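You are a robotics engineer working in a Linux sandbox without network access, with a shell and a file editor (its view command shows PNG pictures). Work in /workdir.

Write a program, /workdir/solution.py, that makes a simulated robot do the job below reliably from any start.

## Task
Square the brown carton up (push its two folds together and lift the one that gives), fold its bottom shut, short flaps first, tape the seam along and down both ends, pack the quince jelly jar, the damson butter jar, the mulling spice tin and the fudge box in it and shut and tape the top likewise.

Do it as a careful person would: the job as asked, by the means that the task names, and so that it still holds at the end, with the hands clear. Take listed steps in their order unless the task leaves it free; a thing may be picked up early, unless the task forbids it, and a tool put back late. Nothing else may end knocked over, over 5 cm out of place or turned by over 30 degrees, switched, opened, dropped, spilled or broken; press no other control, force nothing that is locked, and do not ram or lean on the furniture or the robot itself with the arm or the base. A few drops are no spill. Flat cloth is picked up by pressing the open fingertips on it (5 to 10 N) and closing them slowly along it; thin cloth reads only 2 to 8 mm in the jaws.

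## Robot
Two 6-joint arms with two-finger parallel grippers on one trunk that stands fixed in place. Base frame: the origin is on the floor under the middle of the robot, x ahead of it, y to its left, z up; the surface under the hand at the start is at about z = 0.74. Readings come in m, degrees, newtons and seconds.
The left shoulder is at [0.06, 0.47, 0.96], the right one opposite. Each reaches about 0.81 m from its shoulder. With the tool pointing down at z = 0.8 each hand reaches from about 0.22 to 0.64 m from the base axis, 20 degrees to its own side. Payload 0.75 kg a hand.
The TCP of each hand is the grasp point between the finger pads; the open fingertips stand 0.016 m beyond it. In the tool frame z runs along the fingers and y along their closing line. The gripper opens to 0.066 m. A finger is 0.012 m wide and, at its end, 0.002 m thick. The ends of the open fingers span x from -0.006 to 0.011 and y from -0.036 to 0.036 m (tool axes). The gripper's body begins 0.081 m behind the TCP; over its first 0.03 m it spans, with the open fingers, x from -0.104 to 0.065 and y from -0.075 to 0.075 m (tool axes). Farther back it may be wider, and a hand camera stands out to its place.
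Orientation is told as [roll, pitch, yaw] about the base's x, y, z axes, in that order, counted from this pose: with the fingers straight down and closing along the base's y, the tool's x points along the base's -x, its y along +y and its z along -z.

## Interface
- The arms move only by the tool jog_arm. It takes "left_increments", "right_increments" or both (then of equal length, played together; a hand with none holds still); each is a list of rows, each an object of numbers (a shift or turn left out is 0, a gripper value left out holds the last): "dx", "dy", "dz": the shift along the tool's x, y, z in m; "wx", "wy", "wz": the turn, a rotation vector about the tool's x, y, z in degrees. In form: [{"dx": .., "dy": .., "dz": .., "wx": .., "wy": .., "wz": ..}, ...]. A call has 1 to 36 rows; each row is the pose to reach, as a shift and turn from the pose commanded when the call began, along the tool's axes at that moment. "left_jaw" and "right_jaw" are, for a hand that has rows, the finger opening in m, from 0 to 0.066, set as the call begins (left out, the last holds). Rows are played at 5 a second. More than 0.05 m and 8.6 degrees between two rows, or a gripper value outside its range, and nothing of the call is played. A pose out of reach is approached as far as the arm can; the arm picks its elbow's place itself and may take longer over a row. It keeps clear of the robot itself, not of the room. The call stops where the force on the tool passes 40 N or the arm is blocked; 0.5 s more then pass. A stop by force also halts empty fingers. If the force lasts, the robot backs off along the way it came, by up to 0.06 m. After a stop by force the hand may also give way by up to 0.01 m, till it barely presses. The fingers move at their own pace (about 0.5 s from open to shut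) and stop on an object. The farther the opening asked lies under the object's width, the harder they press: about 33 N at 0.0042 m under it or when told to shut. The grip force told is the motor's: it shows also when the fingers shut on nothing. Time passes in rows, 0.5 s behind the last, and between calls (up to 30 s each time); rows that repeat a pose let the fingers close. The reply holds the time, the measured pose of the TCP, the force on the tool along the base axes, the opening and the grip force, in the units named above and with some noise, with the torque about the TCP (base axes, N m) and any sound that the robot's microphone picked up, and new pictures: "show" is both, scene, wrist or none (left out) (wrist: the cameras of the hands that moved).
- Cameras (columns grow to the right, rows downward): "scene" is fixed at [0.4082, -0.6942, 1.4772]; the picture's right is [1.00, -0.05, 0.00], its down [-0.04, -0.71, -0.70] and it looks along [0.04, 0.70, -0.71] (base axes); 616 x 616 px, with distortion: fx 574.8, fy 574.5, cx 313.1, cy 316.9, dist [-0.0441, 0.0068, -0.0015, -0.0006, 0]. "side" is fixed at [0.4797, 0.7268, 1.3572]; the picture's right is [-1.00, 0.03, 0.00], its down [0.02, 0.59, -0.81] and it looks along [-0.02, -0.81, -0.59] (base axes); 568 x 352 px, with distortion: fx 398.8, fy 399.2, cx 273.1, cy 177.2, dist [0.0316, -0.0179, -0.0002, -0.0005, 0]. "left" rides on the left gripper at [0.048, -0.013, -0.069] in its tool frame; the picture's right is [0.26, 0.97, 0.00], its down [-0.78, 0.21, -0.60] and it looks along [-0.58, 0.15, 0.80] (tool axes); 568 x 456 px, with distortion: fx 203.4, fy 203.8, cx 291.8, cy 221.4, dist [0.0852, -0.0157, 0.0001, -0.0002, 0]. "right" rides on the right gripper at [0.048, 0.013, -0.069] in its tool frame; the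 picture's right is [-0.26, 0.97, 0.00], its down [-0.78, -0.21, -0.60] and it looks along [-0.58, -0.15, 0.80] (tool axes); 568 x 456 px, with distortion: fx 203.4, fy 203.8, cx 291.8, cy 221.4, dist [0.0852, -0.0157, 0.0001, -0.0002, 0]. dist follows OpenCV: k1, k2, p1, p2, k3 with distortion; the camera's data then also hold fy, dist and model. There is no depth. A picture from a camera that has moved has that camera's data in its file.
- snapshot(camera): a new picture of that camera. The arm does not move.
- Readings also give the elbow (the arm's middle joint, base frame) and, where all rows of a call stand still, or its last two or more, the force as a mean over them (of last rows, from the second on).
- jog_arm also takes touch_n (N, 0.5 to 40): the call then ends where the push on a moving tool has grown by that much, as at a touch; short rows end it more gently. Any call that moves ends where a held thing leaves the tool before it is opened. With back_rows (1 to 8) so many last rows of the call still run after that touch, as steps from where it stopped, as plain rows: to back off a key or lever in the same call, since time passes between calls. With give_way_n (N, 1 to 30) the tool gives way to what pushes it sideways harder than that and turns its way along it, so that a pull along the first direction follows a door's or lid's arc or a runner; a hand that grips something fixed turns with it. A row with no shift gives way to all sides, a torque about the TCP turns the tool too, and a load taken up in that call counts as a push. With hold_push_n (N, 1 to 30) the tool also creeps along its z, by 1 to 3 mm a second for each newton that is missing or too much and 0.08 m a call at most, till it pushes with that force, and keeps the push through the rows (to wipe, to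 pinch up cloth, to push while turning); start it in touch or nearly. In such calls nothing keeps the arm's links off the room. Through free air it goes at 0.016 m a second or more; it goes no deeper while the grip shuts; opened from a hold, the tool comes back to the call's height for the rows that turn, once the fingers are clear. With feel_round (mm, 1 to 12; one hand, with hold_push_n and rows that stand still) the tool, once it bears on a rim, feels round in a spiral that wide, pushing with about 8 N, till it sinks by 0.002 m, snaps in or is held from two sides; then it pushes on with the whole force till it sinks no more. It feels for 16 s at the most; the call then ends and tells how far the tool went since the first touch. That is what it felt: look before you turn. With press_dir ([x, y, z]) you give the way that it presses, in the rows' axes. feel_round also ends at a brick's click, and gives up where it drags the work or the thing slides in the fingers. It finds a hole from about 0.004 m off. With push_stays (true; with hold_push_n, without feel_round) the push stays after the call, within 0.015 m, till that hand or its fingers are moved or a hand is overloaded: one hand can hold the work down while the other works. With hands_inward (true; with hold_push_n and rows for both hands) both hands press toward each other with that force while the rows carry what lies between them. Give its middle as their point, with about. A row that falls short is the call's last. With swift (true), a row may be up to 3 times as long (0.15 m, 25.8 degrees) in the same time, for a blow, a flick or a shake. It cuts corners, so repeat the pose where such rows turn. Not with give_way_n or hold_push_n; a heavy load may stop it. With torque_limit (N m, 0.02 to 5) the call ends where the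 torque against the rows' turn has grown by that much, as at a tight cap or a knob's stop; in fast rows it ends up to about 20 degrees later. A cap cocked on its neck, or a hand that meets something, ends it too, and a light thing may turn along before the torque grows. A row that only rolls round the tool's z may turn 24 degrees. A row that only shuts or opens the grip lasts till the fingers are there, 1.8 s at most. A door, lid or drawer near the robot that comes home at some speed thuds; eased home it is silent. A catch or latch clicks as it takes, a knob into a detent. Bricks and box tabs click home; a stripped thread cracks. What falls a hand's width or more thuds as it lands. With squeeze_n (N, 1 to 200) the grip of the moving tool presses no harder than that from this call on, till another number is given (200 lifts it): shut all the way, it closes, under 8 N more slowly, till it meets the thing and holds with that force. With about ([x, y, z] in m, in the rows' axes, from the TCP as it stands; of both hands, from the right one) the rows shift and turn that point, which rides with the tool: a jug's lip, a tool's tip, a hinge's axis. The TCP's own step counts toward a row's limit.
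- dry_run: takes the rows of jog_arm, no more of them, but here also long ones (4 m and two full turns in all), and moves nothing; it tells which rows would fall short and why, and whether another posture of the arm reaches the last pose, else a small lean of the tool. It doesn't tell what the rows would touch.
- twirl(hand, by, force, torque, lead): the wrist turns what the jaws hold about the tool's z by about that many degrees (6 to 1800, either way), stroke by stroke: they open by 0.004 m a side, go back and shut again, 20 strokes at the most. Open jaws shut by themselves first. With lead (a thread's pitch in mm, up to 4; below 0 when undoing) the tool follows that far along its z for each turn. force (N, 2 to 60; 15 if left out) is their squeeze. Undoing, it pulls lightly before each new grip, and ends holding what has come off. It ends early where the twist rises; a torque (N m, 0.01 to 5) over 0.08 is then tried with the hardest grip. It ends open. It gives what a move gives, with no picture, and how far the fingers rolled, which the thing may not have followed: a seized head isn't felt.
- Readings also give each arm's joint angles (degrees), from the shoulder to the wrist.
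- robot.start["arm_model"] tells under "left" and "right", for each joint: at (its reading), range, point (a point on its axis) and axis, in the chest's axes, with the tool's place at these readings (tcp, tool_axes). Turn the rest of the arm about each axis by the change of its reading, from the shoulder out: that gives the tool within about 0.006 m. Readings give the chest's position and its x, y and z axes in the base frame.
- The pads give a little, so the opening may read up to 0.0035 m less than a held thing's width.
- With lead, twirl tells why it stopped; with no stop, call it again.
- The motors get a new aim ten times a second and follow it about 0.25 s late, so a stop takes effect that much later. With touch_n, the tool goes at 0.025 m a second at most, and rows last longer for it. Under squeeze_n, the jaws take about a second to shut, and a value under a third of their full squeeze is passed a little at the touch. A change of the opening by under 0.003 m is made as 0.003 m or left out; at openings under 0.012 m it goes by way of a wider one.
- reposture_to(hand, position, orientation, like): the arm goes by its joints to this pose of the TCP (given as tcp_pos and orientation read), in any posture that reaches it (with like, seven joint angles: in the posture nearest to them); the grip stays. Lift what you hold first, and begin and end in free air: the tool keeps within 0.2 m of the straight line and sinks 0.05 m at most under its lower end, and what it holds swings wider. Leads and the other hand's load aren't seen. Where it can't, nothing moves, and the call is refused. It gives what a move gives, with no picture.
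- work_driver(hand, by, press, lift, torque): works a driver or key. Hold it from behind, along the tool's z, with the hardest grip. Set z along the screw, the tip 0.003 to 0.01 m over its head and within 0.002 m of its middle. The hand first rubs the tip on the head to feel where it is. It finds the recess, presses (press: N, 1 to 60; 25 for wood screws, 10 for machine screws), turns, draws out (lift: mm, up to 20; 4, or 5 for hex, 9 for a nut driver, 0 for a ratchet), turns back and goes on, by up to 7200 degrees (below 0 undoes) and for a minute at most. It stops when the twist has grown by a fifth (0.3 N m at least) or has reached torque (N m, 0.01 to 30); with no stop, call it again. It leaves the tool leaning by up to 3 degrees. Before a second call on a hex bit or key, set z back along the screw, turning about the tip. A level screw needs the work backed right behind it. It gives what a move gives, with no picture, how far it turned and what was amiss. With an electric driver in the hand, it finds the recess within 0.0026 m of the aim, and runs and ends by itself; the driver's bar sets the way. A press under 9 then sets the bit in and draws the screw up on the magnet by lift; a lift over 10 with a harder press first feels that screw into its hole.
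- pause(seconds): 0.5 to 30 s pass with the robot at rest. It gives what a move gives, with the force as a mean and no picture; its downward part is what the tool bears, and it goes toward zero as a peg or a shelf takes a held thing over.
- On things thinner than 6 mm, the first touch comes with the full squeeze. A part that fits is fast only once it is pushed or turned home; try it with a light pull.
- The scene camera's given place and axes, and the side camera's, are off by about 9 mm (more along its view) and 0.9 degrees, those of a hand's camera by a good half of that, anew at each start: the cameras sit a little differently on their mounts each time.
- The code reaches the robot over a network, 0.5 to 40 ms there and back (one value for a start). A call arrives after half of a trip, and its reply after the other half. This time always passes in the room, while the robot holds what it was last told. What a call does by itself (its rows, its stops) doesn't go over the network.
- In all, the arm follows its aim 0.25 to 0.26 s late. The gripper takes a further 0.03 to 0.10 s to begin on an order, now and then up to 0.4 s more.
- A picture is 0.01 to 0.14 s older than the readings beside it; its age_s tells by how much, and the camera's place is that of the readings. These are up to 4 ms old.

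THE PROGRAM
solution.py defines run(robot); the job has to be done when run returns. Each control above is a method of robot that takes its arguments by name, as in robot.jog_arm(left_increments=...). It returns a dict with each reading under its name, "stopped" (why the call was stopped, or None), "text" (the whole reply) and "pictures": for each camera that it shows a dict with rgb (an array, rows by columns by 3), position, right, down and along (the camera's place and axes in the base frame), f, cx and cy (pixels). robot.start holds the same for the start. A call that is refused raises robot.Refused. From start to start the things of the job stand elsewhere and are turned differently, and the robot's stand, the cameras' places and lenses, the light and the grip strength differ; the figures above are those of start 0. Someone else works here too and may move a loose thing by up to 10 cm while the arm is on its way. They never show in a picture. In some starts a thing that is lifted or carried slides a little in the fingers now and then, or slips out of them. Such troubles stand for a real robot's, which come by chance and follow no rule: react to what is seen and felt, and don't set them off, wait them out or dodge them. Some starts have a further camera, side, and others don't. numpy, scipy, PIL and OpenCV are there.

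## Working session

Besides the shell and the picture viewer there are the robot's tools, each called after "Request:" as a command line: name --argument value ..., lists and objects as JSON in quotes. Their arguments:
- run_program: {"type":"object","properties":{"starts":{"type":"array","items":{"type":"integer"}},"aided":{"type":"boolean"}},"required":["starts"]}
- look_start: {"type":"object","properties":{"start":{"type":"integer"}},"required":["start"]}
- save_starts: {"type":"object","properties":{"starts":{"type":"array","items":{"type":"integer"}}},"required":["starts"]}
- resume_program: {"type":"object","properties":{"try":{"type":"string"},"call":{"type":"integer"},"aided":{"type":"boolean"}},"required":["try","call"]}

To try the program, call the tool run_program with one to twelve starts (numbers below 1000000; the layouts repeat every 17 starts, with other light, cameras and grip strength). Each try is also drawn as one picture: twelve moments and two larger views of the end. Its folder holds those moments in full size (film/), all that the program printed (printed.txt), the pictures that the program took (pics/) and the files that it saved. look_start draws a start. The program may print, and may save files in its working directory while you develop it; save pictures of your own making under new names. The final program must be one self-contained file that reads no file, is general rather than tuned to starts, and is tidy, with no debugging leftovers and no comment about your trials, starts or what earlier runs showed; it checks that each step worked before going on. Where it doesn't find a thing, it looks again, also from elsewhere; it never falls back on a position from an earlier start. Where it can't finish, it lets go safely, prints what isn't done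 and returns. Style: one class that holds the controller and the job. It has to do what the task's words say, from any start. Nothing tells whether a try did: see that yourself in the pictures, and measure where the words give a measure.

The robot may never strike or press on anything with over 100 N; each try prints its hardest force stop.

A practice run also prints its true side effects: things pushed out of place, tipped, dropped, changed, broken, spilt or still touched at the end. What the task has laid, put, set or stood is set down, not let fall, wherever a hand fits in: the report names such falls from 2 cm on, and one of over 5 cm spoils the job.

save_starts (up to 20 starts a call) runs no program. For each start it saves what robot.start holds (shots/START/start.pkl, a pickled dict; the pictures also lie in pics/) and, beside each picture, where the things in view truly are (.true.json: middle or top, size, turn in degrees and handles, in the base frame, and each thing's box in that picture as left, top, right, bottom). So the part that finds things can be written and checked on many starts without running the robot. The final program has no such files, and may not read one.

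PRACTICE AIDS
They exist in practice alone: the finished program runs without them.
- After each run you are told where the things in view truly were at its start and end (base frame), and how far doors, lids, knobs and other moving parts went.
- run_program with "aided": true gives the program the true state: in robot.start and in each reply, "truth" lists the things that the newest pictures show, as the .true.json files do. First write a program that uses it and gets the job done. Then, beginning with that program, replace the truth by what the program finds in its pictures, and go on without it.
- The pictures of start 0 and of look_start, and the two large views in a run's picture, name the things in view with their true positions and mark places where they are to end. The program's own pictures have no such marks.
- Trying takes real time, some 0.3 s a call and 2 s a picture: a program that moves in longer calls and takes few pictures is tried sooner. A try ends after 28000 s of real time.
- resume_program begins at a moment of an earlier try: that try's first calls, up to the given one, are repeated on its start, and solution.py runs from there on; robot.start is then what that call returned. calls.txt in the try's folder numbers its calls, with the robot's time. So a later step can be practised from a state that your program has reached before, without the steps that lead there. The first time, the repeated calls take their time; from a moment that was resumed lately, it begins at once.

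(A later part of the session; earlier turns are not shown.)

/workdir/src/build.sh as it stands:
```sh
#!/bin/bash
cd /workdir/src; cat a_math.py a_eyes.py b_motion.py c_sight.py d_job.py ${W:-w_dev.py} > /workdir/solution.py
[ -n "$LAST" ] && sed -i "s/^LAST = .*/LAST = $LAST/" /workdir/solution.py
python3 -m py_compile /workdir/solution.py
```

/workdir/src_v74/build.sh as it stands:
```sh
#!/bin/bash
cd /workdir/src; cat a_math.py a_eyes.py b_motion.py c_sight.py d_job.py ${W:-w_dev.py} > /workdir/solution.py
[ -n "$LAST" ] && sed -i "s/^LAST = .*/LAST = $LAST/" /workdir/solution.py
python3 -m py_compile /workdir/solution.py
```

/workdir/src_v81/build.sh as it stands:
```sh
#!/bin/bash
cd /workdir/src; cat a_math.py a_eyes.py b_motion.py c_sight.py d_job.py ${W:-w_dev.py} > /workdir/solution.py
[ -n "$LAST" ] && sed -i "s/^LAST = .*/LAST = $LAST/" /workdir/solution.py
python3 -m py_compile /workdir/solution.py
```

```bash
cd /workdir/src; diff -r /workdir/src_v81 /workdir/src | head -300
```

```text
diff -r /workdir/src_v81/c_sight.py /workdir/src/c_sight.py
299a300,307
>     def tape_tint(self, view, places):
>         """By how much the seam's lane is more orange than the card to either side of it, at each place (a, h)."""
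>         points = np.array([[self.at(a, b, h) for b in (-0.055, -0.045, -0.008, 0.008, 0.045, 0.055)]
>                            for a, h in places])
>         rgb = cv2.remap(view['rgb'], np.float32(project(view, self.camera(view), points)[0]), None, cv2.INTER_LINEAR)
>         tint = np.log((rgb[..., 0] + 8) / (rgb[..., 2] + 8)).reshape(-1, 3, 2).mean(axis=2)
>         return tint[:, 1] - np.maximum(tint[:, 0], tint[:, 2])
> 
diff -r /workdir/src_v81/d_job.py /workdir/src/d_job.py
298a299
>         self.free_right_fingers()
335a337,340
>     def free_right_fingers(self):
>         """Open fingers can lock between the short flaps as between barbs, so they close before they are drawn out."""
>         self.grip('right', 0.02)
> 
380a386
>         self.free_right_fingers()
383c389
<                          (point + rot_z(self.turn) @ vec(0, -0.02, 0), axes)])
---
>                          (point + rot_z(self.turn) @ vec(0, -0.02, 0), axes)], right_jaw=OPEN)
548,549c554,556
<         over_edge = (0.1, 0.012), (0.095, 0.014), (0.085, 0), (0.05, -0.004)
<         self.move(right=[self.gun_pose(a, h, 10, 0.002) for a, h in over_edge], step=0.008)
---
>         for stretch in (((0.1, 0.012), (0.095, 0.014)), ((0.085, 0), (0.05, -0.004))):
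>             self.move(right=[self.gun_pose(a, h, 10, 0.002) for a, h in stretch], step=0.008)
>             self.see_gun_in_hand()
552d558
<         self.see_gun_in_hand()
567c573
<         if np.linalg.norm(to_rotvec(axes.T @ self.goal['left'][1])) > 30:
---
>         if np.linalg.norm(to_rotvec(axes.T @ self.goal['left'][1])) > 18:
614a621,646
>     def end_view(self, hand):
>         """A pose from which the left hand's camera sees the near end wall, and the right hand's the far one."""
>         side = 1 if hand == 'left' else -1
>         return self.at(-0.2 * side, 0.17 * side, 0.135), aim(self.turn + 41 - 90 * side, 47)
> 
>     def strip_is_whole(self, depth):
>         """Whether the tape is seen all along the seam and so far down both end walls."""
>         self.move(**self.both(self.end_view), swing=True)
>         self.check_shut()
>         near, far = self.shoot(*HANDS)
>         seam = [(a, 0.001) for a in np.linspace(-0.1, 0.1, 11)]
>         tints = [np.maximum(self.tape_tint(near, seam), self.tape_tint(far, seam))]
>         tints += [self.tape_tint(view, [(a, -h) for h in (0.012, 0.028, depth)])
>                   for view, a in ((near, -0.1135), (far, 0.1135))]
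>         return np.concatenate(tints).min() > 0.1
> 
>     def check_tape(self):
>         """A strip that has a gap or ends short is taped over."""
>         if not self.strip_is_whole(0.044):
>             print('Taping again, as the strip is not whole')
>             self.hold_beside_seam()
>             self.lay_tape()
>             self.put_gun_back()
>             if not self.strip_is_whole(0.03):
>                 raise RuntimeError('the strip is not whole')
> 
855,858d886
<     def finish(self):
<         self.move(right=self.lookout('right'), swing=True)
<         self.check_shut()
< 
864c892
<                   ('put the gun back', self.put_gun_back)]
---
>                   ('put the gun back', self.put_gun_back), ('check the tape', self.check_tape)]
870c898
<                 ('fold the top shut', self.shut_flaps), *taping, ('finish', self.finish)]
---
>                 ('fold the top shut', self.shut_flaps), *taping]
diff -r /workdir/src_v81/fake2.py /workdir/src/fake2.py
109a110
>     def tape_tint(s,v,p): return np.ones(3)
118c119
<     def shoot(s,*a): return []
---
>     def shoot(s,*a): return [{}]*2 if a==S.HANDS else []
diff -r /workdir/src_v81/w_dev.py /workdir/src/w_dev.py
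109a110,118
>     def steps(self):
>         s = super().steps(); a, b = s[6][1], s[7][1]
>         return s[:6] + [('put back and check', lambda: (a(), b()))] + s[8:]
> 
>     def tape_tint(self, view, places):
>         r = super().tape_tint(view, places)
>         more = super().tape_tint(view, [(places[0][0], -h) for h in np.arange(0.005, 0.105, 0.005)]) if len(places) == 3 else r
>         self.say('   tint', view['name'], np.round(100 * r.min()), np.round(100 * more).astype(int).tolist()); return r
> 
```

```bash
cd /workdir/src; bash build.sh; grep -n "^LAST\|^OFFSET" /workdir/solution.py; timeout 550 python3 fake2.py | tail -20
```

```text
2127:LAST = 99
2129:OFFSET = None
3 hold_seam 1381 hands : 17 layouts, worst (0, 28)
7 roll_over 1675 right gun : 4:13
9 pick 1771 left platform : 6:17
9 pick 1772 left platform : 6:12
9 take 602 left platform : 6:12
10 pick 1769 left leaflet : 15:17
10 pick 1771 left leaflet : 15:10
10 pick 1772 left leaflet : 15:5
10 pick 1772 left quince jar : 12:11
10 pick 1775 left leaflet : 15:14
10 take 602 left leaflet : 15:5
10 take 602 left quince jar : 12:11
14 fold_left_flap 1329 hands : 17 layouts, worst (1, 18)
14 fold_right_flap 1355 right fast joint : 17 layouts, worst (0, -25)
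14 fold_right_flap 1355 right platform : 17 layouts, worst (1, 14)
14 fold_right_flap 1359 right platform : 13 layouts, worst (1, 19)
14 fold_short_flaps 1288 left platform : 17 layouts, worst (0, 13)
14 fold_short_flaps 1300 hands : 17 layouts, worst (0, 15)
16 hold_beside_seam 1542 hands : 0:29 2:29 7:29 14:29
16 lift_gun 1493 left fast joint : 17 layouts, worst (0, -21)
```

```bash
cd /workdir/src; sed -n 1,470p d_job.py
```

```text
    # ---------------------------------------------------------------- places on the carton

    def flat(self, along, across, height):
        """A point by the lying carton: along its tube and to the left of the panel that lies on the table."""
        return vec(*self.centre, 0) + rot_z(self.turn) @ vec(along, across, height)

    @property
    def opening(self):
        """The angle by which the lying carton's side walls have risen."""
        return 90 + self.skew if self.skew > -80 else 2

    def at(self, a, b, h):
        return vec(*self.centre, self.rim) + rot_z(self.turn) @ vec(a, b, h)

    def on_flap(self, side, angle, radius, along=0.0):
        """A point on the outside of a flap that is folded in by the angle."""
        hinge, drop = (0.108, 0.004) if side in (FAR, NEAR) else (0.0735, 0.0)
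        return self.at(*rot_z(90 * side) @ vec(hinge - radius * sin(angle) + 0.002 * cos(angle), along,
                                               radius * cos(angle) + 0.002 * sin(angle) - drop))

    def lookout(self, hand):
        """A pose clear of the work from which the hand's camera sees the standing carton."""
        side = 1 if hand == 'left' else -1
        axes = aim(-55 * side, 42)
        return vec(*self.centre, self.rim) - 0.27 * axes[:, 2], axes

    # ---------------------------------------------------------------- the job

    def attempt(self, action):
        """Runs an action and tells whether it went through."""
        try:
            action()
        except RuntimeError as trouble:
            print('Trying again, as', trouble)
            return False
        return True

    def retry(self, action, recover, tries=3):
        """Runs an action; after trouble it recovers and begins again."""
        for _ in range(tries - 1):
            if self.attempt(action):
                return
            recover()
        action()

    def back_off(self, hand):
        """Takes a hand straight up from the work; it opens first unless it holds something."""
        if not self.held[hand]:
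            self.grip(hand, OPEN, squeeze_n=200)
        pose = self.pose(hand)
        self.move(**{hand: raised(pose, np.clip(0.96 - pose[0][2], 0.02, 0.14))})

    def way_off(self, hand):
        """A hand's way off the standing carton: back along its fingers and up over the flaps."""
        point, axes = self.pose(hand)
        point = point - 0.02 * axes[:, 2]
        return [(point, axes), (vec(*point[:2], max(point[2], self.rim + 0.11)), axes)]

    def stand_back(self):
        """Takes both hands off the standing carton and finds it afresh."""
        self.move(**self.both(self.way_off))
        self.move(**self.both(self.lookout), swing=True)
        self.find_carton(shift=0.02, turn=8, shear=2)

    def survey(self):
        first = [self.view_of(name, self.robot.start['pictures'][name]) for name in self.cameras]
        self.move(left=(vec(0.34, 0.14, 1.04), aim(0, 14)), right=(vec(0.34, -0.4, 1.04), aim(0, 14)), swing=True)
        for hand in HANDS:
            self.repose(hand, self.goal[hand])
        second = self.shoot(*CAMERAS)
        for hand in HANDS:
            self.calibrate_mount([view for view in first + second if view['name'] == hand])
        self.centre = vec(0.42, -0.14)
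        if not (self.see_carton(0.015, 4, 0.5, first, search=True)
                and self.see_carton(0.004, 1, 0.5, second, still=True)):
            self.find_carton(shift=0.02, shear=0.5)
        self.move(left=(self.flat(-0.06, 0.32, 1.02), aim(0, 18)), right=(self.flat(-0.02, -0.38, 1.02), aim(0, 20)))
        self.look_twice(lambda: self.see_goods([view for view in first + second if view['name'] != 'right']), 'goods')
        self.look_twice(lambda: self.see_gun(self.flat(0.05, -0.39, 0)[:2], 0.2), 'tape gun')
        ahead = self.centre[0]
        self.bottom_place = vec(max(0.36, ahead - 0.085), -0.108), -22
        self.turning_x = max(0.335, ahead - 0.1)
        self.top_place = vec(max(0.385, ahead - 0.08), -0.13), -31

    def room_to_goods(self):
        return min((place - self.centre) @ rot_z(self.turn)[:2, 1] for place, _ in self.goods.values()) - 0.113

    def centre_carton(self):
        """Drags the flat carton to where both hands have room beside it."""
        least = 0.15 + 0.263 - (self.centre - self.gun[0][:2]) @ rot_z(self.turn)[:2, 1]
        most = self.room_to_goods() - 0.2
        way = vec(np.clip(0.42 - self.centre[0], -0.05, 0.02),
                  np.clip(-0.14 - self.centre[1], least, most) if least < most else (least + most) / 2, 0)
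        if np.linalg.norm(way) < 0.015:
            return
        point, axes = self.flat(0, -0.075, TABLE + 0.012), aim(self.turn + 90, 15)
        self.move(right=(point + vec(0, 0, 0.08), axes), right_jaw=OPEN, swing=True)
        self.move(right=(point + vec(0, 0, 0.014), axes))
        self.feel({'right': vec(0, 0, -0.004)}, 10)
        pressed = self.goal['right'][0] - vec(0, 0, 0.003)
        self.move(right=[(pressed, axes), (pressed + 1.1 * way + 0.008 * unit(way), axes)], step=0.01)
        self.move(right=(self.goal['right'][0] + vec(0, -0.1, 0.2), axes))
        self.centre = self.centre + way[:2]
        self.find_carton(shear=0.5)

    def leave_flat_carton(self):
        self.back_off('right')
        self.find_carton(shift=0.02, shear=0.5)

    def square_up(self):
        crease_heights = (0.0015, 0.001), (0.0003, 0.002), (0.003, 0.0), (0.001, -0.001), (0.002, 0.003)
        for number, heights in enumerate(crease_heights):
            if self.opening < 8:
                self.retry(self.centre_carton, self.leave_flat_carton)
            if not self.attempt(lambda: self.push_folds(*heights) and self.raise_walls()):
                point, axes = self.pose('right')
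                self.move(right=(point + rot_z(self.turn) @ vec(0, -0.08, 0.03), axes), step=0.015)
            self.move(left=raised(self.goal['left'], 0.1), right=raised(self.goal['right'], 0.1))
            self.move(left=(self.flat(-0.06, 0.15, 1.04), aim(self.turn - 60, 30)), swing=True,
                      right=(self.flat(-0.1, -0.22, 1.04), aim(self.turn + 50, 30)))
            self.find_carton(shift=0.015, shear=8)
            if self.opening > (55 if number < 2 else 40):
                return
        raise RuntimeError('the carton does not open')

    def push_folds(self, left_height, right_height):
        """Pokes both folds at the height of their creases and lifts the right one; tells whether it gave."""
        _, inward, up = rot_z(self.turn).T
        left_axes, right_axes = aim(self.turn - 85, 35, -90), aim(self.turn + 90, 29)

        def beside(height):
            right_fold = -0.131 - 2 * HALF_WIDE * cos(self.opening)
            return {'left': (self.flat(-0.025, 0.126, TABLE + height), left_axes),
                    'right': (self.flat(-0.025, right_fold, TABLE + height + 0.005), right_axes)}

        self.move(**beside(0.08), left_jaw=0.0, right_jaw=0.0, swing=True)
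        self.find_carton(shift=0.004, turn=1.5, shear=0.5 if self.opening < 8 else 2)
        self.move(**beside(0.016))
        if not self.feel({hand: -0.004 * up for hand in HANDS}, 14):
            raise RuntimeError('the table is not where it was seen')
        left, right = (self.pose(hand)[0] for hand in HANDS)
        right = right + right_height * up + max(0, 2 * HALF_WIDE * sin(self.opening) - 0.01) * up
        left = left + left_height * up
        self.move(left=(left, left_axes), right=(right, right_axes))
        self.move(left=(left - 0.018 * inward, left_axes), right=(right + 0.012 * inward, right_axes), step=0.01)
        if self.lag('left')[2] > 0.003:
            self.move(left=raised(self.goal['left'], 0.001 - self.lag('left')[2]))
        for _ in range(12):
            self.move(right=(self.goal['right'][0] + 0.006 * inward, right_axes))
            press = -self.lag('right') @ inward
            slid = (self.pose('right')[0] - right) @ inward > 0.03 + press
            force = np.linalg.norm(self.reading['right_wrist_force'])
            if slid or press > (0.022 if self.opening < 8 else 0.005) or force > 30:
                break
        if slid:
            self.move(right=(self.goal['right'][0] - 0.03 * inward, right_axes))
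            return False
        if self.opening >= 8:
            return True
        start, (was_left, was_right) = self.goal['right'][0], (self.pose(hand)[0] for hand in HANDS)
        arc = [(start + 0.35 * (sin(angle) * up + (1 - cos(angle)) * inward), right_axes) for angle in sweep(0, 12, 1)]
        self.move(right=arc)
        closer = np.linalg.norm(was_left - was_right) - np.linalg.norm(self.pose('left')[0] - self.pose('right')[0])
        if closer > 0.007 and self.pose('left')[0][2] < was_left[2] + 0.002:
            return True
        self.move(right=arc[::-2] + [(start - 0.04 * inward, right_axes)])
        self.move(left=(left + 0.004 * up, left_axes))
        return False

    def raise_walls(self):
        """Swings the right fold over the left hand's fingertips, bending the creases past square."""
        turn, along, (_, inward, up) = self.turn, rot_z(self.turn)[:2, 0], rot_z(self.turn).T
        stop, fold = self.goal['left'][0], self.pose('right')[0] - 0.006 * self.pose('right')[1][:, 0]
        start = np.degrees(np.arcsin((fold[2] - self.pose('left')[0][2]) / (2 * HALF_WIDE)))
        hinge = fold + 0.152 * (cos(start) * inward - sin(start) * up)
        away = np.clip(0.24 - self.room_to_goods(), 0, 0.07)

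        def shift(angle):
            return -away * np.clip((angle - 70) / 12, 0, 1) * inward

        def right_pose(angle):
            """The fingers lean over the rising fold and cover it like a roof, so that it cannot ride up."""
            axes = aim(turn + 90, np.interp(angle, (30, 50, 78, 105, 125), (29, 22, -14, -14, 8)))
            radius = np.interp(angle, (30, 50, 72, 88), (0.144, 0.147, 0.147, 0.15))
            depth = np.interp(angle, (72, 88), (0, 0.01))
            corner = hinge + shift(angle) + radius * (sin(angle) * up - cos(angle) * inward)
            return corner + axes @ vec(0.006 + 0.3 * depth, 0, depth), axes

        def left_pose(angle):
            height = np.interp(angle, (30, 60, 75, 90, 105, 135), (0, 0.003, 0.02, 0.045, 0.05, 0.045))
            out = np.interp(angle, (30, 60), (0, 0.005)) - height * cos(angle) / sin(angle)
            return (stop + shift(angle) + height * up + out * inward,
                    aim(turn - 85, np.interp(angle, (75, 100), (35, 62)), np.interp(angle, (70, 86), (-90, 0))))

        def spring_back(angle):
            """Notes where the tube will lie when it is let go from this angle."""
            self.centre = (hinge + shift(angle) + HALF_LONG * inward)[:2] + (self.centre - hinge[:2]) @ along * along
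            self.skew = max(angle - 68, 3) - 90

        for angles in (sweep(start, 70, 4)[1:], sweep(70, 86, 1.05)[1:], sweep(86, 116, 3.5)[1:]):
            self.move(right=[right_pose(angle) for angle in angles], left=[left_pose(angle) for angle in angles])
            if self.lag('right') @ inward < -0.02:
                raise RuntimeError('the walls do not rise')
            spring_back(angles[-1])
        for angle in (121, 125, 129, 133, 137):
            self.move(right=right_pose(angle), left=left_pose(angle))
            if self.lag('right') @ (up - inward) > 0.009:
                break
        spring_back(133)
        angles, axes = sweep(angle - 10, 88), right_pose(125)[1]
        back = [(right_pose(angle)[0], axes) for angle in angles]
        self.move(right=back + [(back[-1][0] - 0.105 * inward + 0.003 * up, axes)],
                  left=[left_pose(max(angle, 110)) for angle in angles])

    def on_roof(self, along, tilt, height):
        """The right hand's pose with the fingers round the lying tube's upper wall."""
        return (self.flat(along, -2 * HALF_WIDE * cos(self.opening) + 0.01,
                          TABLE + 0.005 + 2 * HALF_WIDE * sin(self.opening) + height), aim(self.turn, tilt, -90))

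    def lift_tube(self):
        self.move(right=self.on_roof(-0.15, 50, 0.1), right_jaw=OPEN, swing=True)
        self.find_carton(shift=0.004, turn=1.5, shear=2)
        self.move(right=[self.on_roof(-0.145, 56, 0.012), self.on_roof(-0.1, 60, 0.012)], step=0.02)
        self.centre[0] = max(self.centre[0], 0.375)
        self.move(right=[self.on_roof(-0.06, 70, 0.012), self.on_roof(-0.033, 85, 0.008)], step=0.016)
        self.take('right', 'carton', 0.001, 0.008)
        self.move(right=raised(self.goal['right'], 0.98 - self.goal['right'][0][2]))

    def leave_tube(self):
        """Draws the open fingers out of the lying tube and looks for it again."""
        self.release('right', OPEN)
        height = max(0.012, self.pose('right')[0][2] - self.on_roof(0, 0, 0)[0][2])
        self.move(right=[self.on_roof(-0.1, 60, height), self.on_roof(-0.145, 56, height),
                         self.on_roof(-0.15, 50, 0.12)])
        self.find_carton(shift=0.02, turn=8, shear=8)

    def stand_up(self):
        """Pinches the upper wall, stands the tube bottom up and shears it square."""
        self.retry(self.lift_tube, self.leave_tube)
        pitched = self.turn + 90
        self.centre, self.turn = self.bottom_place
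        self.rim = RIM_UPSIDE_DOWN

        def hanging(azimuth, height):
            return self.at(0, 0, height) + rot_z(azimuth) @ vec(0, -HALF_WIDE, 0), aim(azimuth, 0)

        self.move(right=[(vec(0.45, -0.17, 0.99), aim(pitched, 0)), hanging(pitched + 25, 0.05),
                         hanging(180 + self.turn, 0.028)],
                  left=[(self.at(-0.2, 0.14, 0.15), aim(self.turn - 15, 35)),
                        (self.at(-0.22, -0.01, 0.13), aim(self.turn, 50))], swing=True)
        self.move(right=hanging(180 + self.turn, -0.003), step=0.006, squeeze_n=6)
        self.feel({'right': vec(0, 0, -0.005)}, 10)
        self.move(right=raised(self.pose('right'), -0.004), squeeze_n=200)
        self.skew = -self.skew
        self.centre = self.at(-HALF_WIDE * sin(self.skew), HALF_WIDE * (1 - cos(self.skew)), 0)[:2]
        self.find_carton(shear=7)
        self.shear_square()
        self.release('right', 0.05)
        axes = aim(180 + self.turn, 0)
        self.move(right=[(self.at(0, 0.07, 0.04), lean(self.turn + 90, 8, axes)),
                         (self.at(0, 0.06, 0.1), lean(self.turn + 90, 18, axes)),
                         (self.at(0.02, 0, 0.14), lean(self.turn + 90, 15, aim(self.turn + 130, 0)))])

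    def shear_square(self):
        """Pushes the near flap's end while the right hand holds the left wall, a little past square."""
        for depth in (-0.092, -0.078):
            axes = aim(self.turn, 50)
            self.centre = self.at(HALF_WIDE * sin(self.skew), HALF_WIDE * (cos(self.skew) - 1), 0)[:2]
            self.move(left=[(self.at(-0.2, -0.035, 0.07), axes), (self.at(-0.19, -0.035, 0.015), axes),
                            (self.at(-0.15, -0.035, 0.015), axes)], left_jaw=0.0)
            self.move(left=(self.at(depth, -0.035, 0.015), axes), step=0.012)
            self.move(left=(self.at(-0.135, -0.035, 0.015), axes), step=0.006)
            self.move(left=[(self.at(-0.16, -0.035, 0.015), axes), (self.at(-0.19, -0.02, 0.08), axes)], left_jaw=0.04)
            self.skew = 5
            self.expect(NEAR, 0, 5)
            self.find_carton(shift=0.008, shear=6)
            if self.skew < 9:
                return

    def shut_flaps(self):
        def fold_all():
            self.find_carton(shift=0.008, shear=5)
            if self.flaps[RIGHT] < 25:  # once folded, the right flap keeps the short ones down
                self.fold_short_flaps()
            self.fold_left_flap()
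            self.fold_right_flap()
            self.hold_seam()

        self.retry(fold_all, self.leave_flaps, 4)

    def leave_flaps(self):
        """Turns a pinched left flap back out of the short flaps' way, and takes both hands off."""
        if self.held['left']:
            self.move(left=[self.pinch(angle) for angle in sweep(20, -25, 8)])
            self.release('left', 0.04)
            self.move(left=[self.pinch(-15, 0.06), self.pinch(-10, 0.085, 0.03)])
            self.flaps[LEFT] = -5
        self.free_right_fingers()
        self.move(**self.both(self.way_off))
        self.flaps[:], self.flap_doubt[:] = np.clip(self.flaps, (45, -30, 45, -30), (60, 30, 60, 30)), 20

    def fold_short_flaps(self):
        """Folds the far flap, which braces the tube, then the near one; the right hand's fingers end on both."""
        upright, left_axes = aim(self.turn, 0, -90), aim(self.turn, 50)

        def far(angle):
            """The sloping back of a finger bears on the flap's edge, which hardly pushes the carton."""
            axes = aim(self.turn, np.interp(angle, (65, 104), (40, 0)), -90)
            depth = np.interp(angle, (0, 55, 65), (0.035, 0.022, 0))
            edge = self.on_flap(FAR, angle, np.interp(angle, (55, 65), (FLAP, 0.052)))
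            return edge + axes @ vec(0, -0.036 - 0.466 * depth, depth), axes

        def near(angle):
            return self.on_flap(NEAR, angle, np.interp(angle, (60, 100), (0.054, 0.045))), left_axes

        start = min(self.flaps[FAR], 40) - 12
        self.move(right=raised(far(start), 0.04), right_jaw=OPEN,
                  left=(self.at(-0.19, 0.03, 0.06), left_axes), left_jaw=0.04, swing=True)
        self.find_carton(shift=0.004, turn=2)
        self.move(right=[far(angle) for angle in sweep(start, 104, 7)] + [(self.at(0.0785, 0, -0.021), upright)],
                  left=(self.at(-0.135, 0, -0.01), left_axes), step=0.02)
        self.move(left=[near(angle) for angle in sweep(min(self.flaps[NEAR], 40) - 20, 103)], step=0.02)
        self.move(right=[(self.at(*place), upright) for place in ((0.086, 0, 0), (0.086, 0, 0.07))])
        self.expect(FAR, 50, 12)
        self.expect(NEAR, 100, 6)
        self.see_carton(shear=4)
        upright = aim(self.turn, 0, -90)
        self.move(right=(self.at(0.04, -0.012, 0.062), upright))
        inside_right_flap = (0.019, -0.013, 0.034), (0.005, -0.013, 0.005), (0.003, -0.014, -0.012)
        aside = (0.002, -0.028, -0.02), (0.001, -0.028, -0.025)
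        drag = 0.003 if self.rim == RIM_UPSIDE_DOWN else 0.0  # the empty carton slides along by so much
        self.move(right=[(self.at(a - drag, b, h), upright) for a, b, h in inside_right_flap + aside], step=0.012)
        self.move(left=(self.at(-0.17, 0, 0.06), left_axes))
        self.expect(FAR, 100, 8)

    def free_right_fingers(self):
        """Open fingers can lock between the short flaps as between barbs, so they close before they are drawn out."""
        self.grip('right', 0.02)

    def pinch(self, angle, back=0.0, height=0.0):
        """The left hand's pose on the near end of the left flap."""
        return (self.on_flap(LEFT, angle, 0.054, 0.08 + back) + vec(0, 0, height),
                from_rotvec(rot_z(self.turn)[:, 0] * angle) @ aim(self.turn, 80))

    def push(self, hand, angle):
        """A hand's pose on the outside of the long flap on its side; it comes from below one that hangs out."""
        side = 1 if hand == 'left' else -1
        axes = aim(-80, 70) if hand == 'left' else aim(max(self.turn + 90, 68), 55)
        if angle < -30:
            b, h = (np.interp(angle, (-60, -30), ends) for ends in ((0.17, 0.105), (0, 0.03)))
            return self.at(-0.04, side * b, h), axes
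        radius = np.interp(angle, (-30, 30, 90), (0.05, 0.056, 0.046))
        return self.on_flap(LEFT if side > 0 else RIGHT, angle, radius, 0.05 if side > 0 else -0.04), axes

    def on_left_flap(self, angle):
        return self.pinch(angle, 0, -0.005) if self.held['left'] else self.push('left', angle)

    def fold_left_flap(self):
        """Folds it far enough to keep the short flaps down."""
        for first, last in ((self.meet_left_flap(), 40), (46, 72)):
            self.move(left=[self.on_left_flap(angle) for angle in sweep(first, last, 6)])
            if np.linalg.norm(self.lag('left')) > (0.018 if last == 40 else 0.03):
                raise RuntimeError('a short flap is in the way')
        for side, angle, doubt in ((FAR, 80, 10), (NEAR, 80, 10), (LEFT, 64, 8)):
            self.expect(side, angle, doubt)

    def meet_left_flap(self):
        """The empty carton's flap is pinched, as a push would shove the carton away; gives the angle to go on from."""
        if self.rim == RIM_UPRIGHT:
            start = max(self.flaps[LEFT] - 30, -60)
            self.move(left=[(self.at(-0.12, 0.16, 0.11), aim(-60, 45)), raised(self.push('left', start), 0.08)],
                      left_jaw=0.02, swing=True)
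            self.see_carton(0.005, 2)
            return start
        self.move(left=self.pinch(self.flaps[LEFT], 0.085, 0.01), left_jaw=0.05, swing=True)
        self.see_carton(0.008, 4)
        self.move(left=[self.pinch(self.flaps[LEFT], 0.06), self.pinch(self.flaps[LEFT])])
        self.take('left', 'left flap', 0.001, 0.008)
        return self.flaps[LEFT]

    def fold_right_flap(self):
        """Pushes it over while the left hand holds the left one, and then holds it near the far end."""
        start = max(self.flaps[RIGHT] - 30, -60)
        point, axes = self.push('right', start)
        self.free_right_fingers()
        self.move(right=(self.at(0.0, -0.035, 0.11), lean(self.turn + 90, 15, aim(self.turn, 0, -90))), swing=True)
        self.move(right=[(self.at(-0.02, -0.15, 0.11), aim(max(self.turn + 90, 72), 35)),
                         (point + rot_z(self.turn) @ vec(0, -0.02, 0), axes)], right_jaw=OPEN)
        self.see_carton(0.008, 4)
        self.expect(RIGHT, 90, 3)
        self.move(right=[self.push('right', angle) for angle in sweep(start, 95)])
        self.move(right=[(self.at(0.045, -0.032, h), axes) for h in (-0.004, -0.012)], right_jaw=0.03)

    def hold_seam(self):
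        """Presses both long flaps down with the left hand's open fingers, one on each."""
        axes = aim(self.turn, 50)

        def push(angle):
            finger = self.on_flap(LEFT, angle, np.interp(angle, (50, 90), (0.055, 0.04)), 0.02)
            return finger - rot_z(self.turn) @ vec(0, 0.034, 0), axes

        if self.held['left']:
            self.held['left'] = None
            self.move(left=self.pinch(55), left_jaw=0.014, hold=1)
            self.move(left=[self.pinch(45, 0.07), self.pinch(30, 0.09, 0.05)])
        else:
            self.move(left=[self.push('left', 40), raised(self.push('left', 0), 0.06)])
        self.move(left=(self.at(-0.13, 0.03, 0.11), axes), left_jaw=OPEN, swing=True)
        for side, angle, doubt in ((FAR, 92, 3), (NEAR, 92, 3), (LEFT, 30, 15)):
            self.expect(side, angle, doubt)
        self.see_carton(0.008, 4)
        start = self.flaps[LEFT] - 15
        self.move(left=[raised(push(start), 0.04)] + [push(angle) for angle in sweep(start, 90)]
                  + [(self.at(-0.02, 0, -0.035), axes)], step=0.02)
        self.move(right=(self.at(0.05, -0.07, 0.07), self.goal['right'][1]))
        self.move(right=self.lookout('right'), swing=True)
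        self.check_shut()

    def check_shut(self):
        """Looks for a long flap that stands open, and then measures the shut carton."""
        views = self.shoot(*CAMERAS)
        self.flaps[:], self.flap_doubt[:] = 91, (1, 25, 1, 25)
        self.see_carton(0.008, 4, 2, views, search=True)
        if min(self.flaps[LEFT], self.flaps[RIGHT]) < 60:
            raise RuntimeError('a long flap stands open')
        self.flaps[:], self.flap_doubt[:] = 91, 1

    # ---------------------------------------------------------------- taping

    def gun_grip(self, droop, height=0.0):
        """The right hand's pose on the gun at its resting place, the handle lifted so that the head droops."""
        middle, yaw = self.gun
        head = vec(0.15, 0, -0.025)
        point = middle + rot_z(yaw) @ (head + rot_y(droop) @ (GUN_GRIP - head))
        return point + vec(0, 0, height - TCP_TO_TIP), aim(yaw, 0, 180)

    def gun_pose(self, a, h, tilt, b=0.0, yaw=0):
        """The right hand's pose for the roller's middle at a, b, h, the handle tilted toward the near end."""
        gun = rot_z(self.turn + yaw) @ rot_y(-tilt) @ np.array([[0, 1, 0], [0, 0, -1], [-1, 0, 0]])
        middle, seated = gun_in_hand(self.gun_seat)
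        axes = gun @ seated.T
        return self.at(a, b + self.aside, h) - gun @ GUN_ROLLER - axes @ middle, axes

    def roller(self):
        """The roller's a, b and h."""
        (point, axes), (middle, seated) = self.pose('right'), gun_in_hand(self.gun_seat)
        return (point + axes @ (middle + seated @ GUN_ROLLER) - self.at(0, self.aside, 0)) @ rot_z(self.turn)

    def find_gun(self):
        self.look_twice(lambda: self.see_gun(self.gun[0][:2], 0.13), 'tape gun')

    def over_gun(self):
        point, axes = self.gun_grip(0, 0.16)
        return point + rot_z(self.gun[1]) @ vec(0.025, 0, 0), lean(self.gun[1], 8, axes)

    def suit_gun_to_wrist(self):
        """The wrist has a dead sector; there the jaws turn the gun by a few degrees as they shut."""
        middle, yaw = self.gun
        grip = middle + rot_z(yaw) @ GUN_GRIP
        toward = np.degrees(np.arctan2(grip[1] - SHOULDER['right'][1], grip[0] - SHOULDER['right'][0]))
        if abs(yaw - toward) < 10:
            yaw = toward + (10 if yaw - toward > -3 else -10)
        self.gun = grip - rot_z(yaw) @ GUN_GRIP, yaw

    def take_gun(self):
        self.suit_gun_to_wrist()
        self.move(right=self.over_gun(), right_jaw=OPEN, swing=True)
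        self.find_gun()
        self.suit_gun_to_wrist()
```

Request:
run_program --starts '[460,461,462,463,464,465,466,467,468,469,470,471]' --aided true

```text
start 460: the program ran to its end; ended at 619 s after 523 calls; force stops 0; side effects: none; picture: runs/083_start460/film.png
truly, at the start (base frame, m): brown carton middle [0.42, -0.14, 0.742], turned -90.0 degrees; quince jelly jar middle [0.458, 0.311, 0.784], turned -84.0 degrees; brown carton inside top [0.375, -0.14, 0.818], turned -90.0 degrees; damson butter jar middle [0.459, 0.221, 0.784], turned -84.0 degrees; mulling spice tin middle [0.358, 0.31, 0.773], turned -98.0 degrees; fudge box middle [0.359, 0.22, 0.766], turned -87.0 degrees; preserves board middle [0.409, 0.265, 0.744], turned -90.0 degrees; brown carton left bottom flap middle [0.335, -0.105, 0.748], turned to 0.0 degrees (shut 90.0, open 0.0); brown carton front bottom flap middle [0.331, -0.14, 0.742], turned to 0.0 degrees (shut 90.0, open 0.0); brown carton left wall middle [0.42, -0.105, 0.748], turned to 2.0 degrees (shut 90.0, open 0.0); brown carton back bottom flap middle [0.331, -0.29, 0.751], turned to 0.0 degrees (shut 90.0, open 0.0); brown carton left top flap middle [0.505, -0.105, 0.748], turned to 0.0 degrees (shut 90.0, open 0.0); brown carton back wall middle [0.42, -0.29, 0.751], turned to 178.0 degrees (shut 90.0, open 0.0); brown carton front top flap middle [0.509, -0.14, 0.742], turned to 0.0 degrees (shut 90.0, open 0.0); brown carton right bottom flap middle [0.335, -0.325, 0.744], turned to -0.0 degrees (shut 90.0, open 0.0); brown carton right wall middle [0.42, -0.325, 0.744], turned to 2.0 degrees (shut 90.0, open 0.0)
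truly, at the end (base frame, m): brown carton middle [0.344, -0.221, 0.792], turned 147.0 degrees; red tape gun middle [0.488, -0.574, 0.769], turned 21.0 degrees; brown carton left top flap middle [0.447, -0.197, 0.839], turned to 89.9 degrees (shut 90.0, open 0.0); brown carton right top flap middle [0.324, -0.116, 0.839], turned to 90.0 degrees (shut 90.0, open 0.0); brown carton left wall middle [0.479, -0.218, 0.792], turned to 89.7 degrees (shut 90.0, open 0.0); brown carton right wall middle [0.292, -0.095, 0.792], turned to 89.7 degrees (shut 90.0, open 0.0); brown carton front top flap middle [0.365, -0.189, 0.843], turned to 89.4 degrees (shut 90.0, open 0.0); brown carton back top flap middle [0.406, -0.124, 0.843], turned to 90.3 degrees (shut 90.0, open 0.0); brown carton back wall middle [0.427, -0.092, 0.792], turned to 90.3 degrees (shut 90.0, open 0.0); preserves board middle [0.409, 0.265, 0.744], turned -90.0 degrees; carton leaflet middle [0.757, -0.254, 0.873], turned -90.0 degrees
truly, parts that move: brown carton left bottom flap turns from 90 (shut) to 0 (open) degrees: 0 at the start, 0 to 102.8 on the way, 89.7 at the end; brown carton front bottom flap turns from 90 (shut) to 0 (open) degrees: 0 at the start, -6.3 to 90.3 on the way, 90 at the end; brown carton left wall turns from 90 (shut) to 0 (open) degrees: 2 at the start, 2 to 135 on the way, 89.7 at the end; brown carton back bottom flap turns from 90 (shut) to 0 (open) degrees: 0 at the start, -0.6 to 90.3 on the way, 89.9 at the end; brown carton left top flap turns from 90 (shut) to 0 (open) degrees: 0 at the start, -2.1 to 102.9 on the way, 89.9 at the end; brown carton back wall turns from 90 (shut) to 0 (open) degrees: 178 at the start, 45 to 178 on the way, 90.3 at the end; brown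 carton front top flap turns from 90 (shut) to 0 (open) degrees: 0 at the start, -115.3 to 90.3 on the way, 89.4 at the end; brown carton right bottom flap turns from 90 (shut) to 0 (open) degrees: -0 at the start, -0 to 108.8 on the way, 89.7 at the end

start 461: the program ran to its end; ended at 673 s after 554 calls; force stops 0; side effects: none; picture: runs/083_start461/film.png
truly, at the start (base frame, m): brown carton middle [0.47, -0.19, 0.742], turned -90.0 degrees; quince jelly jar middle [0.487, 0.152, 0.784], turned 154.0 degrees; brown carton inside top [0.425, -0.19, 0.818], turned -90.0 degrees; damson butter jar middle [0.41, 0.199, 0.784], turned 154.0 degrees; mulling spice tin middle [0.54, 0.237, 0.773], turned 140.0 degrees; fudge box middle [0.463, 0.284, 0.766], turned 151.0 degrees; brown carton left bottom flap middle [0.385, -0.155, 0.748], turned to 0.0 degrees (shut 90.0, open 0.0); brown carton front bottom flap middle [0.381, -0.19, 0.742], turned to 0.0 degrees (shut 90.0, open 0.0); brown carton left wall middle [0.47, -0.155, 0.748], turned to 2.0 degrees (shut 90.0, open 0.0); brown carton back bottom flap middle [0.381, -0.34, 0.751], turned to 0.0 degrees (shut 90.0, open 0.0); brown carton left top flap middle [0.555, -0.155, 0.748], turned to 0.0 degrees (shut 90.0, open 0.0); brown carton back wall middle [0.47, -0.34, 0.751], turned to 178.0 degrees (shut 90.0, open 0.0); brown carton front top flap middle [0.559, -0.19, 0.742], turned to 0.0 degrees (shut 90.0, open 0.0); brown carton right bottom flap middle [0.385, -0.375, 0.744], turned to -0.0 degrees (shut 90.0, open 0.0); brown carton right wall middle [0.47, -0.375, 0.744], turned to 2.0 degrees (shut 90.0, open 0.0); preserves board middle [0.475, 0.218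, 0.744], turned 148.0 degrees
truly, at the end (base frame, m): brown carton middle [0.359, -0.182, 0.792], turned 144.0 degrees; brown carton right top flap middle [0.343, -0.077, 0.839], turned to 90.0 degrees (shut 90.0, open 0.0); brown carton left top flap middle [0.464, -0.162, 0.839], turned to 90.0 degrees (shut 90.0, open 0.0); brown carton right wall middle [0.313, -0.055, 0.792], turned to 90.3 degrees (shut 90.0, open 0.0); brown carton left wall middle [0.495, -0.185, 0.792], turned to 90.3 degrees (shut 90.0, open 0.0); preserves board middle [0.475, 0.218, 0.744], turned 148.0 degrees; brown carton back top flap middle [0.426, -0.089, 0.843], turned to 90.3 degrees (shut 90.0, open 0.0); brown carton front top flap middle [0.381, -0.151, 0.843], turned to 90.2 degrees (shut 90.0, open 0.0); brown carton back wall middle [0.449, -0.057, 0.792], turned to 89.7 degrees (shut 90.0, open 0.0); red tape gun middle [0.54, -0.607, 0.769], turned -11.0 degrees; carton leaflet middle [0.793, -0.142, 0.873], turned -73.0 degrees
truly, parts that move: brown carton left bottom flap turns from 90 (shut) to 0 (open) degrees: 0 at the start, 0 to 107.8 on the way, 89.7 at the end; brown carton front bottom flap turns from 90 (shut) to 0 (open) degrees: 0 at the start, -6 to 90.3 on the way, 90 at the end; brown carton left wall turns from 90 (shut) to 0 (open) degrees: 2 at the start, 2 to 135 on the way, 90.3 at the end; brown carton back bottom flap turns from 90 (shut) to 0 (open) degrees: 0 at the start, -1.5 to 90.3 on the way, 90 at the end; brown carton left top flap turns from 90 (shut) to 0 (open) degrees: 0 at the start, -1.8 to 102.8 on the way, 90 at the end; brown carton back wall turns from 90 (shut) to 0 (open) degrees: 178 at the start, 45 to 178 on the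 way, 89.7 at the end; brown carton front top flap turns from 90 (shut) to 0 (open) degrees: 0 at the start, -110.2 to 90.3 on the way, 90.2 at the end; brown carton right bottom flap turns from 90 (shut) to 0 (open) degrees: -0 at the start, -0 to 110.1 on the way, 89.7 at the end

start 462: the program ran to its end; ended at 623 s after 528 calls; force stops 0; side effects: none; picture: runs/083_start462/film.png
truly, at the start (base frame, m): brown carton middle [0.37, -0.19, 0.742], turned -90.0 degrees; quince jelly jar middle [0.373, 0.185, 0.784], turned 82.0 degrees; brown carton inside top [0.325, -0.19, 0.818], turned -90.0 degrees; damson butter jar middle [0.395, 0.272, 0.784], turned 82.0 degrees; mulling spice tin middle [0.47, 0.161, 0.773], turned 68.0 degrees; fudge box middle [0.492, 0.248, 0.766], turned 79.0 degrees; brown carton left bottom flap middle [0.285, -0.155, 0.748], turned to 0.0 degrees (shut 90.0, open 0.0); brown carton left wall middle [0.37, -0.155, 0.748], turned to 2.0 degrees (shut 90.0, open 0.0); brown carton front bottom flap middle [0.281, -0.19, 0.742], turned to 0.0 degrees (shut 90.0, open 0.0); brown carton left top flap middle [0.455, -0.155, 0.748], turned to 0.0 degrees (shut 90.0, open 0.0); brown carton front top flap middle [0.459, -0.19, 0.742], turned to 0.0 degrees (shut 90.0, open 0.0); brown carton back bottom flap middle [0.281, -0.34, 0.751], turned to 0.0 degrees (shut 90.0, open 0.0); preserves board middle [0.432, 0.216, 0.744], turned 76.0 degrees; brown carton back wall middle [0.37, -0.34, 0.751], turned to 178.0 degrees (shut 90.0, open 0.0); brown carton back top flap middle [0.459, -0.34, 0.751], turned to 0.0 degrees (shut 90.0, open 0.0); carton leaflet middle [0.688, -0.175, 0.873], turned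 -90.0 degrees
truly, at the end (base frame, m): brown carton middle [0.351, -0.217, 0.792], turned 147.0 degrees; brown carton left top flap middle [0.453, -0.192, 0.839], turned to 90.0 degrees (shut 90.0, open 0.0); brown carton right top flap middle [0.33, -0.111, 0.839], turned to 90.0 degrees (shut 90.0, open 0.0); brown carton left wall middle [0.485, -0.213, 0.792], turned to 89.0 degrees (shut 90.0, open 0.0); brown carton right wall middle [0.298, -0.091, 0.792], turned to 89.0 degrees (shut 90.0, open 0.0); brown carton front top flap middle [0.371, -0.185, 0.843], turned to 90.3 degrees (shut 90.0, open 0.0); preserves board middle [0.432, 0.216, 0.744], turned 76.0 degrees; brown carton back top flap middle [0.412, -0.119, 0.843], turned to 90.3 degrees (shut 90.0, open 0.0); brown carton back wall middle [0.433, -0.087, 0.792], turned to 91.0 degrees (shut 90.0, open 0.0); red tape gun middle [0.432, -0.634, 0.769], turned -5.0 degrees; carton leaflet middle [0.688, -0.175, 0.873], turned -90.0 degrees
truly, parts that move: brown carton left bottom flap turns from 90 (shut) to 0 (open) degrees: 0 at the start, 0 to 104.5 on the way, 89.7 at the end; brown carton left wall turns from 90 (shut) to 0 (open) degrees: 2 at the start, 2 to 135 on the way, 89 at the end; brown carton front bottom flap turns from 90 (shut) to 0 (open) degrees: 0 at the start, -6.2 to 90.3 on the way, 90 at the end; brown carton left top flap turns from 90 (shut) to 0 (open) degrees: 0 at the start, -2.4 to 101.2 on the way, 90 at the end; brown carton front top flap turns from 90 (shut) to 0 (open) degrees: 0 at the start, -109.8 to 90.3 on the way, 90.3 at the end; brown carton back bottom flap turns from 90 (shut) to 0 (open) degrees: 0 at the start, -1.5 to 90.3 on the way, 90.1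 at the end; brown carton back wall turns from 90 (shut) to 0 (open) degrees: 178 at the start, 45 to 178 on the way, 91 at the end; brown carton back top flap turns from 90 (shut) to 0 (open) degrees: 0 at the start, -107.5 to 90.3 on the way, 90.3 at the end

start 463: the program ran to its end; ended at 628 s after 530 calls; force stops 0; side effects: none; picture: runs/083_start463/film.png
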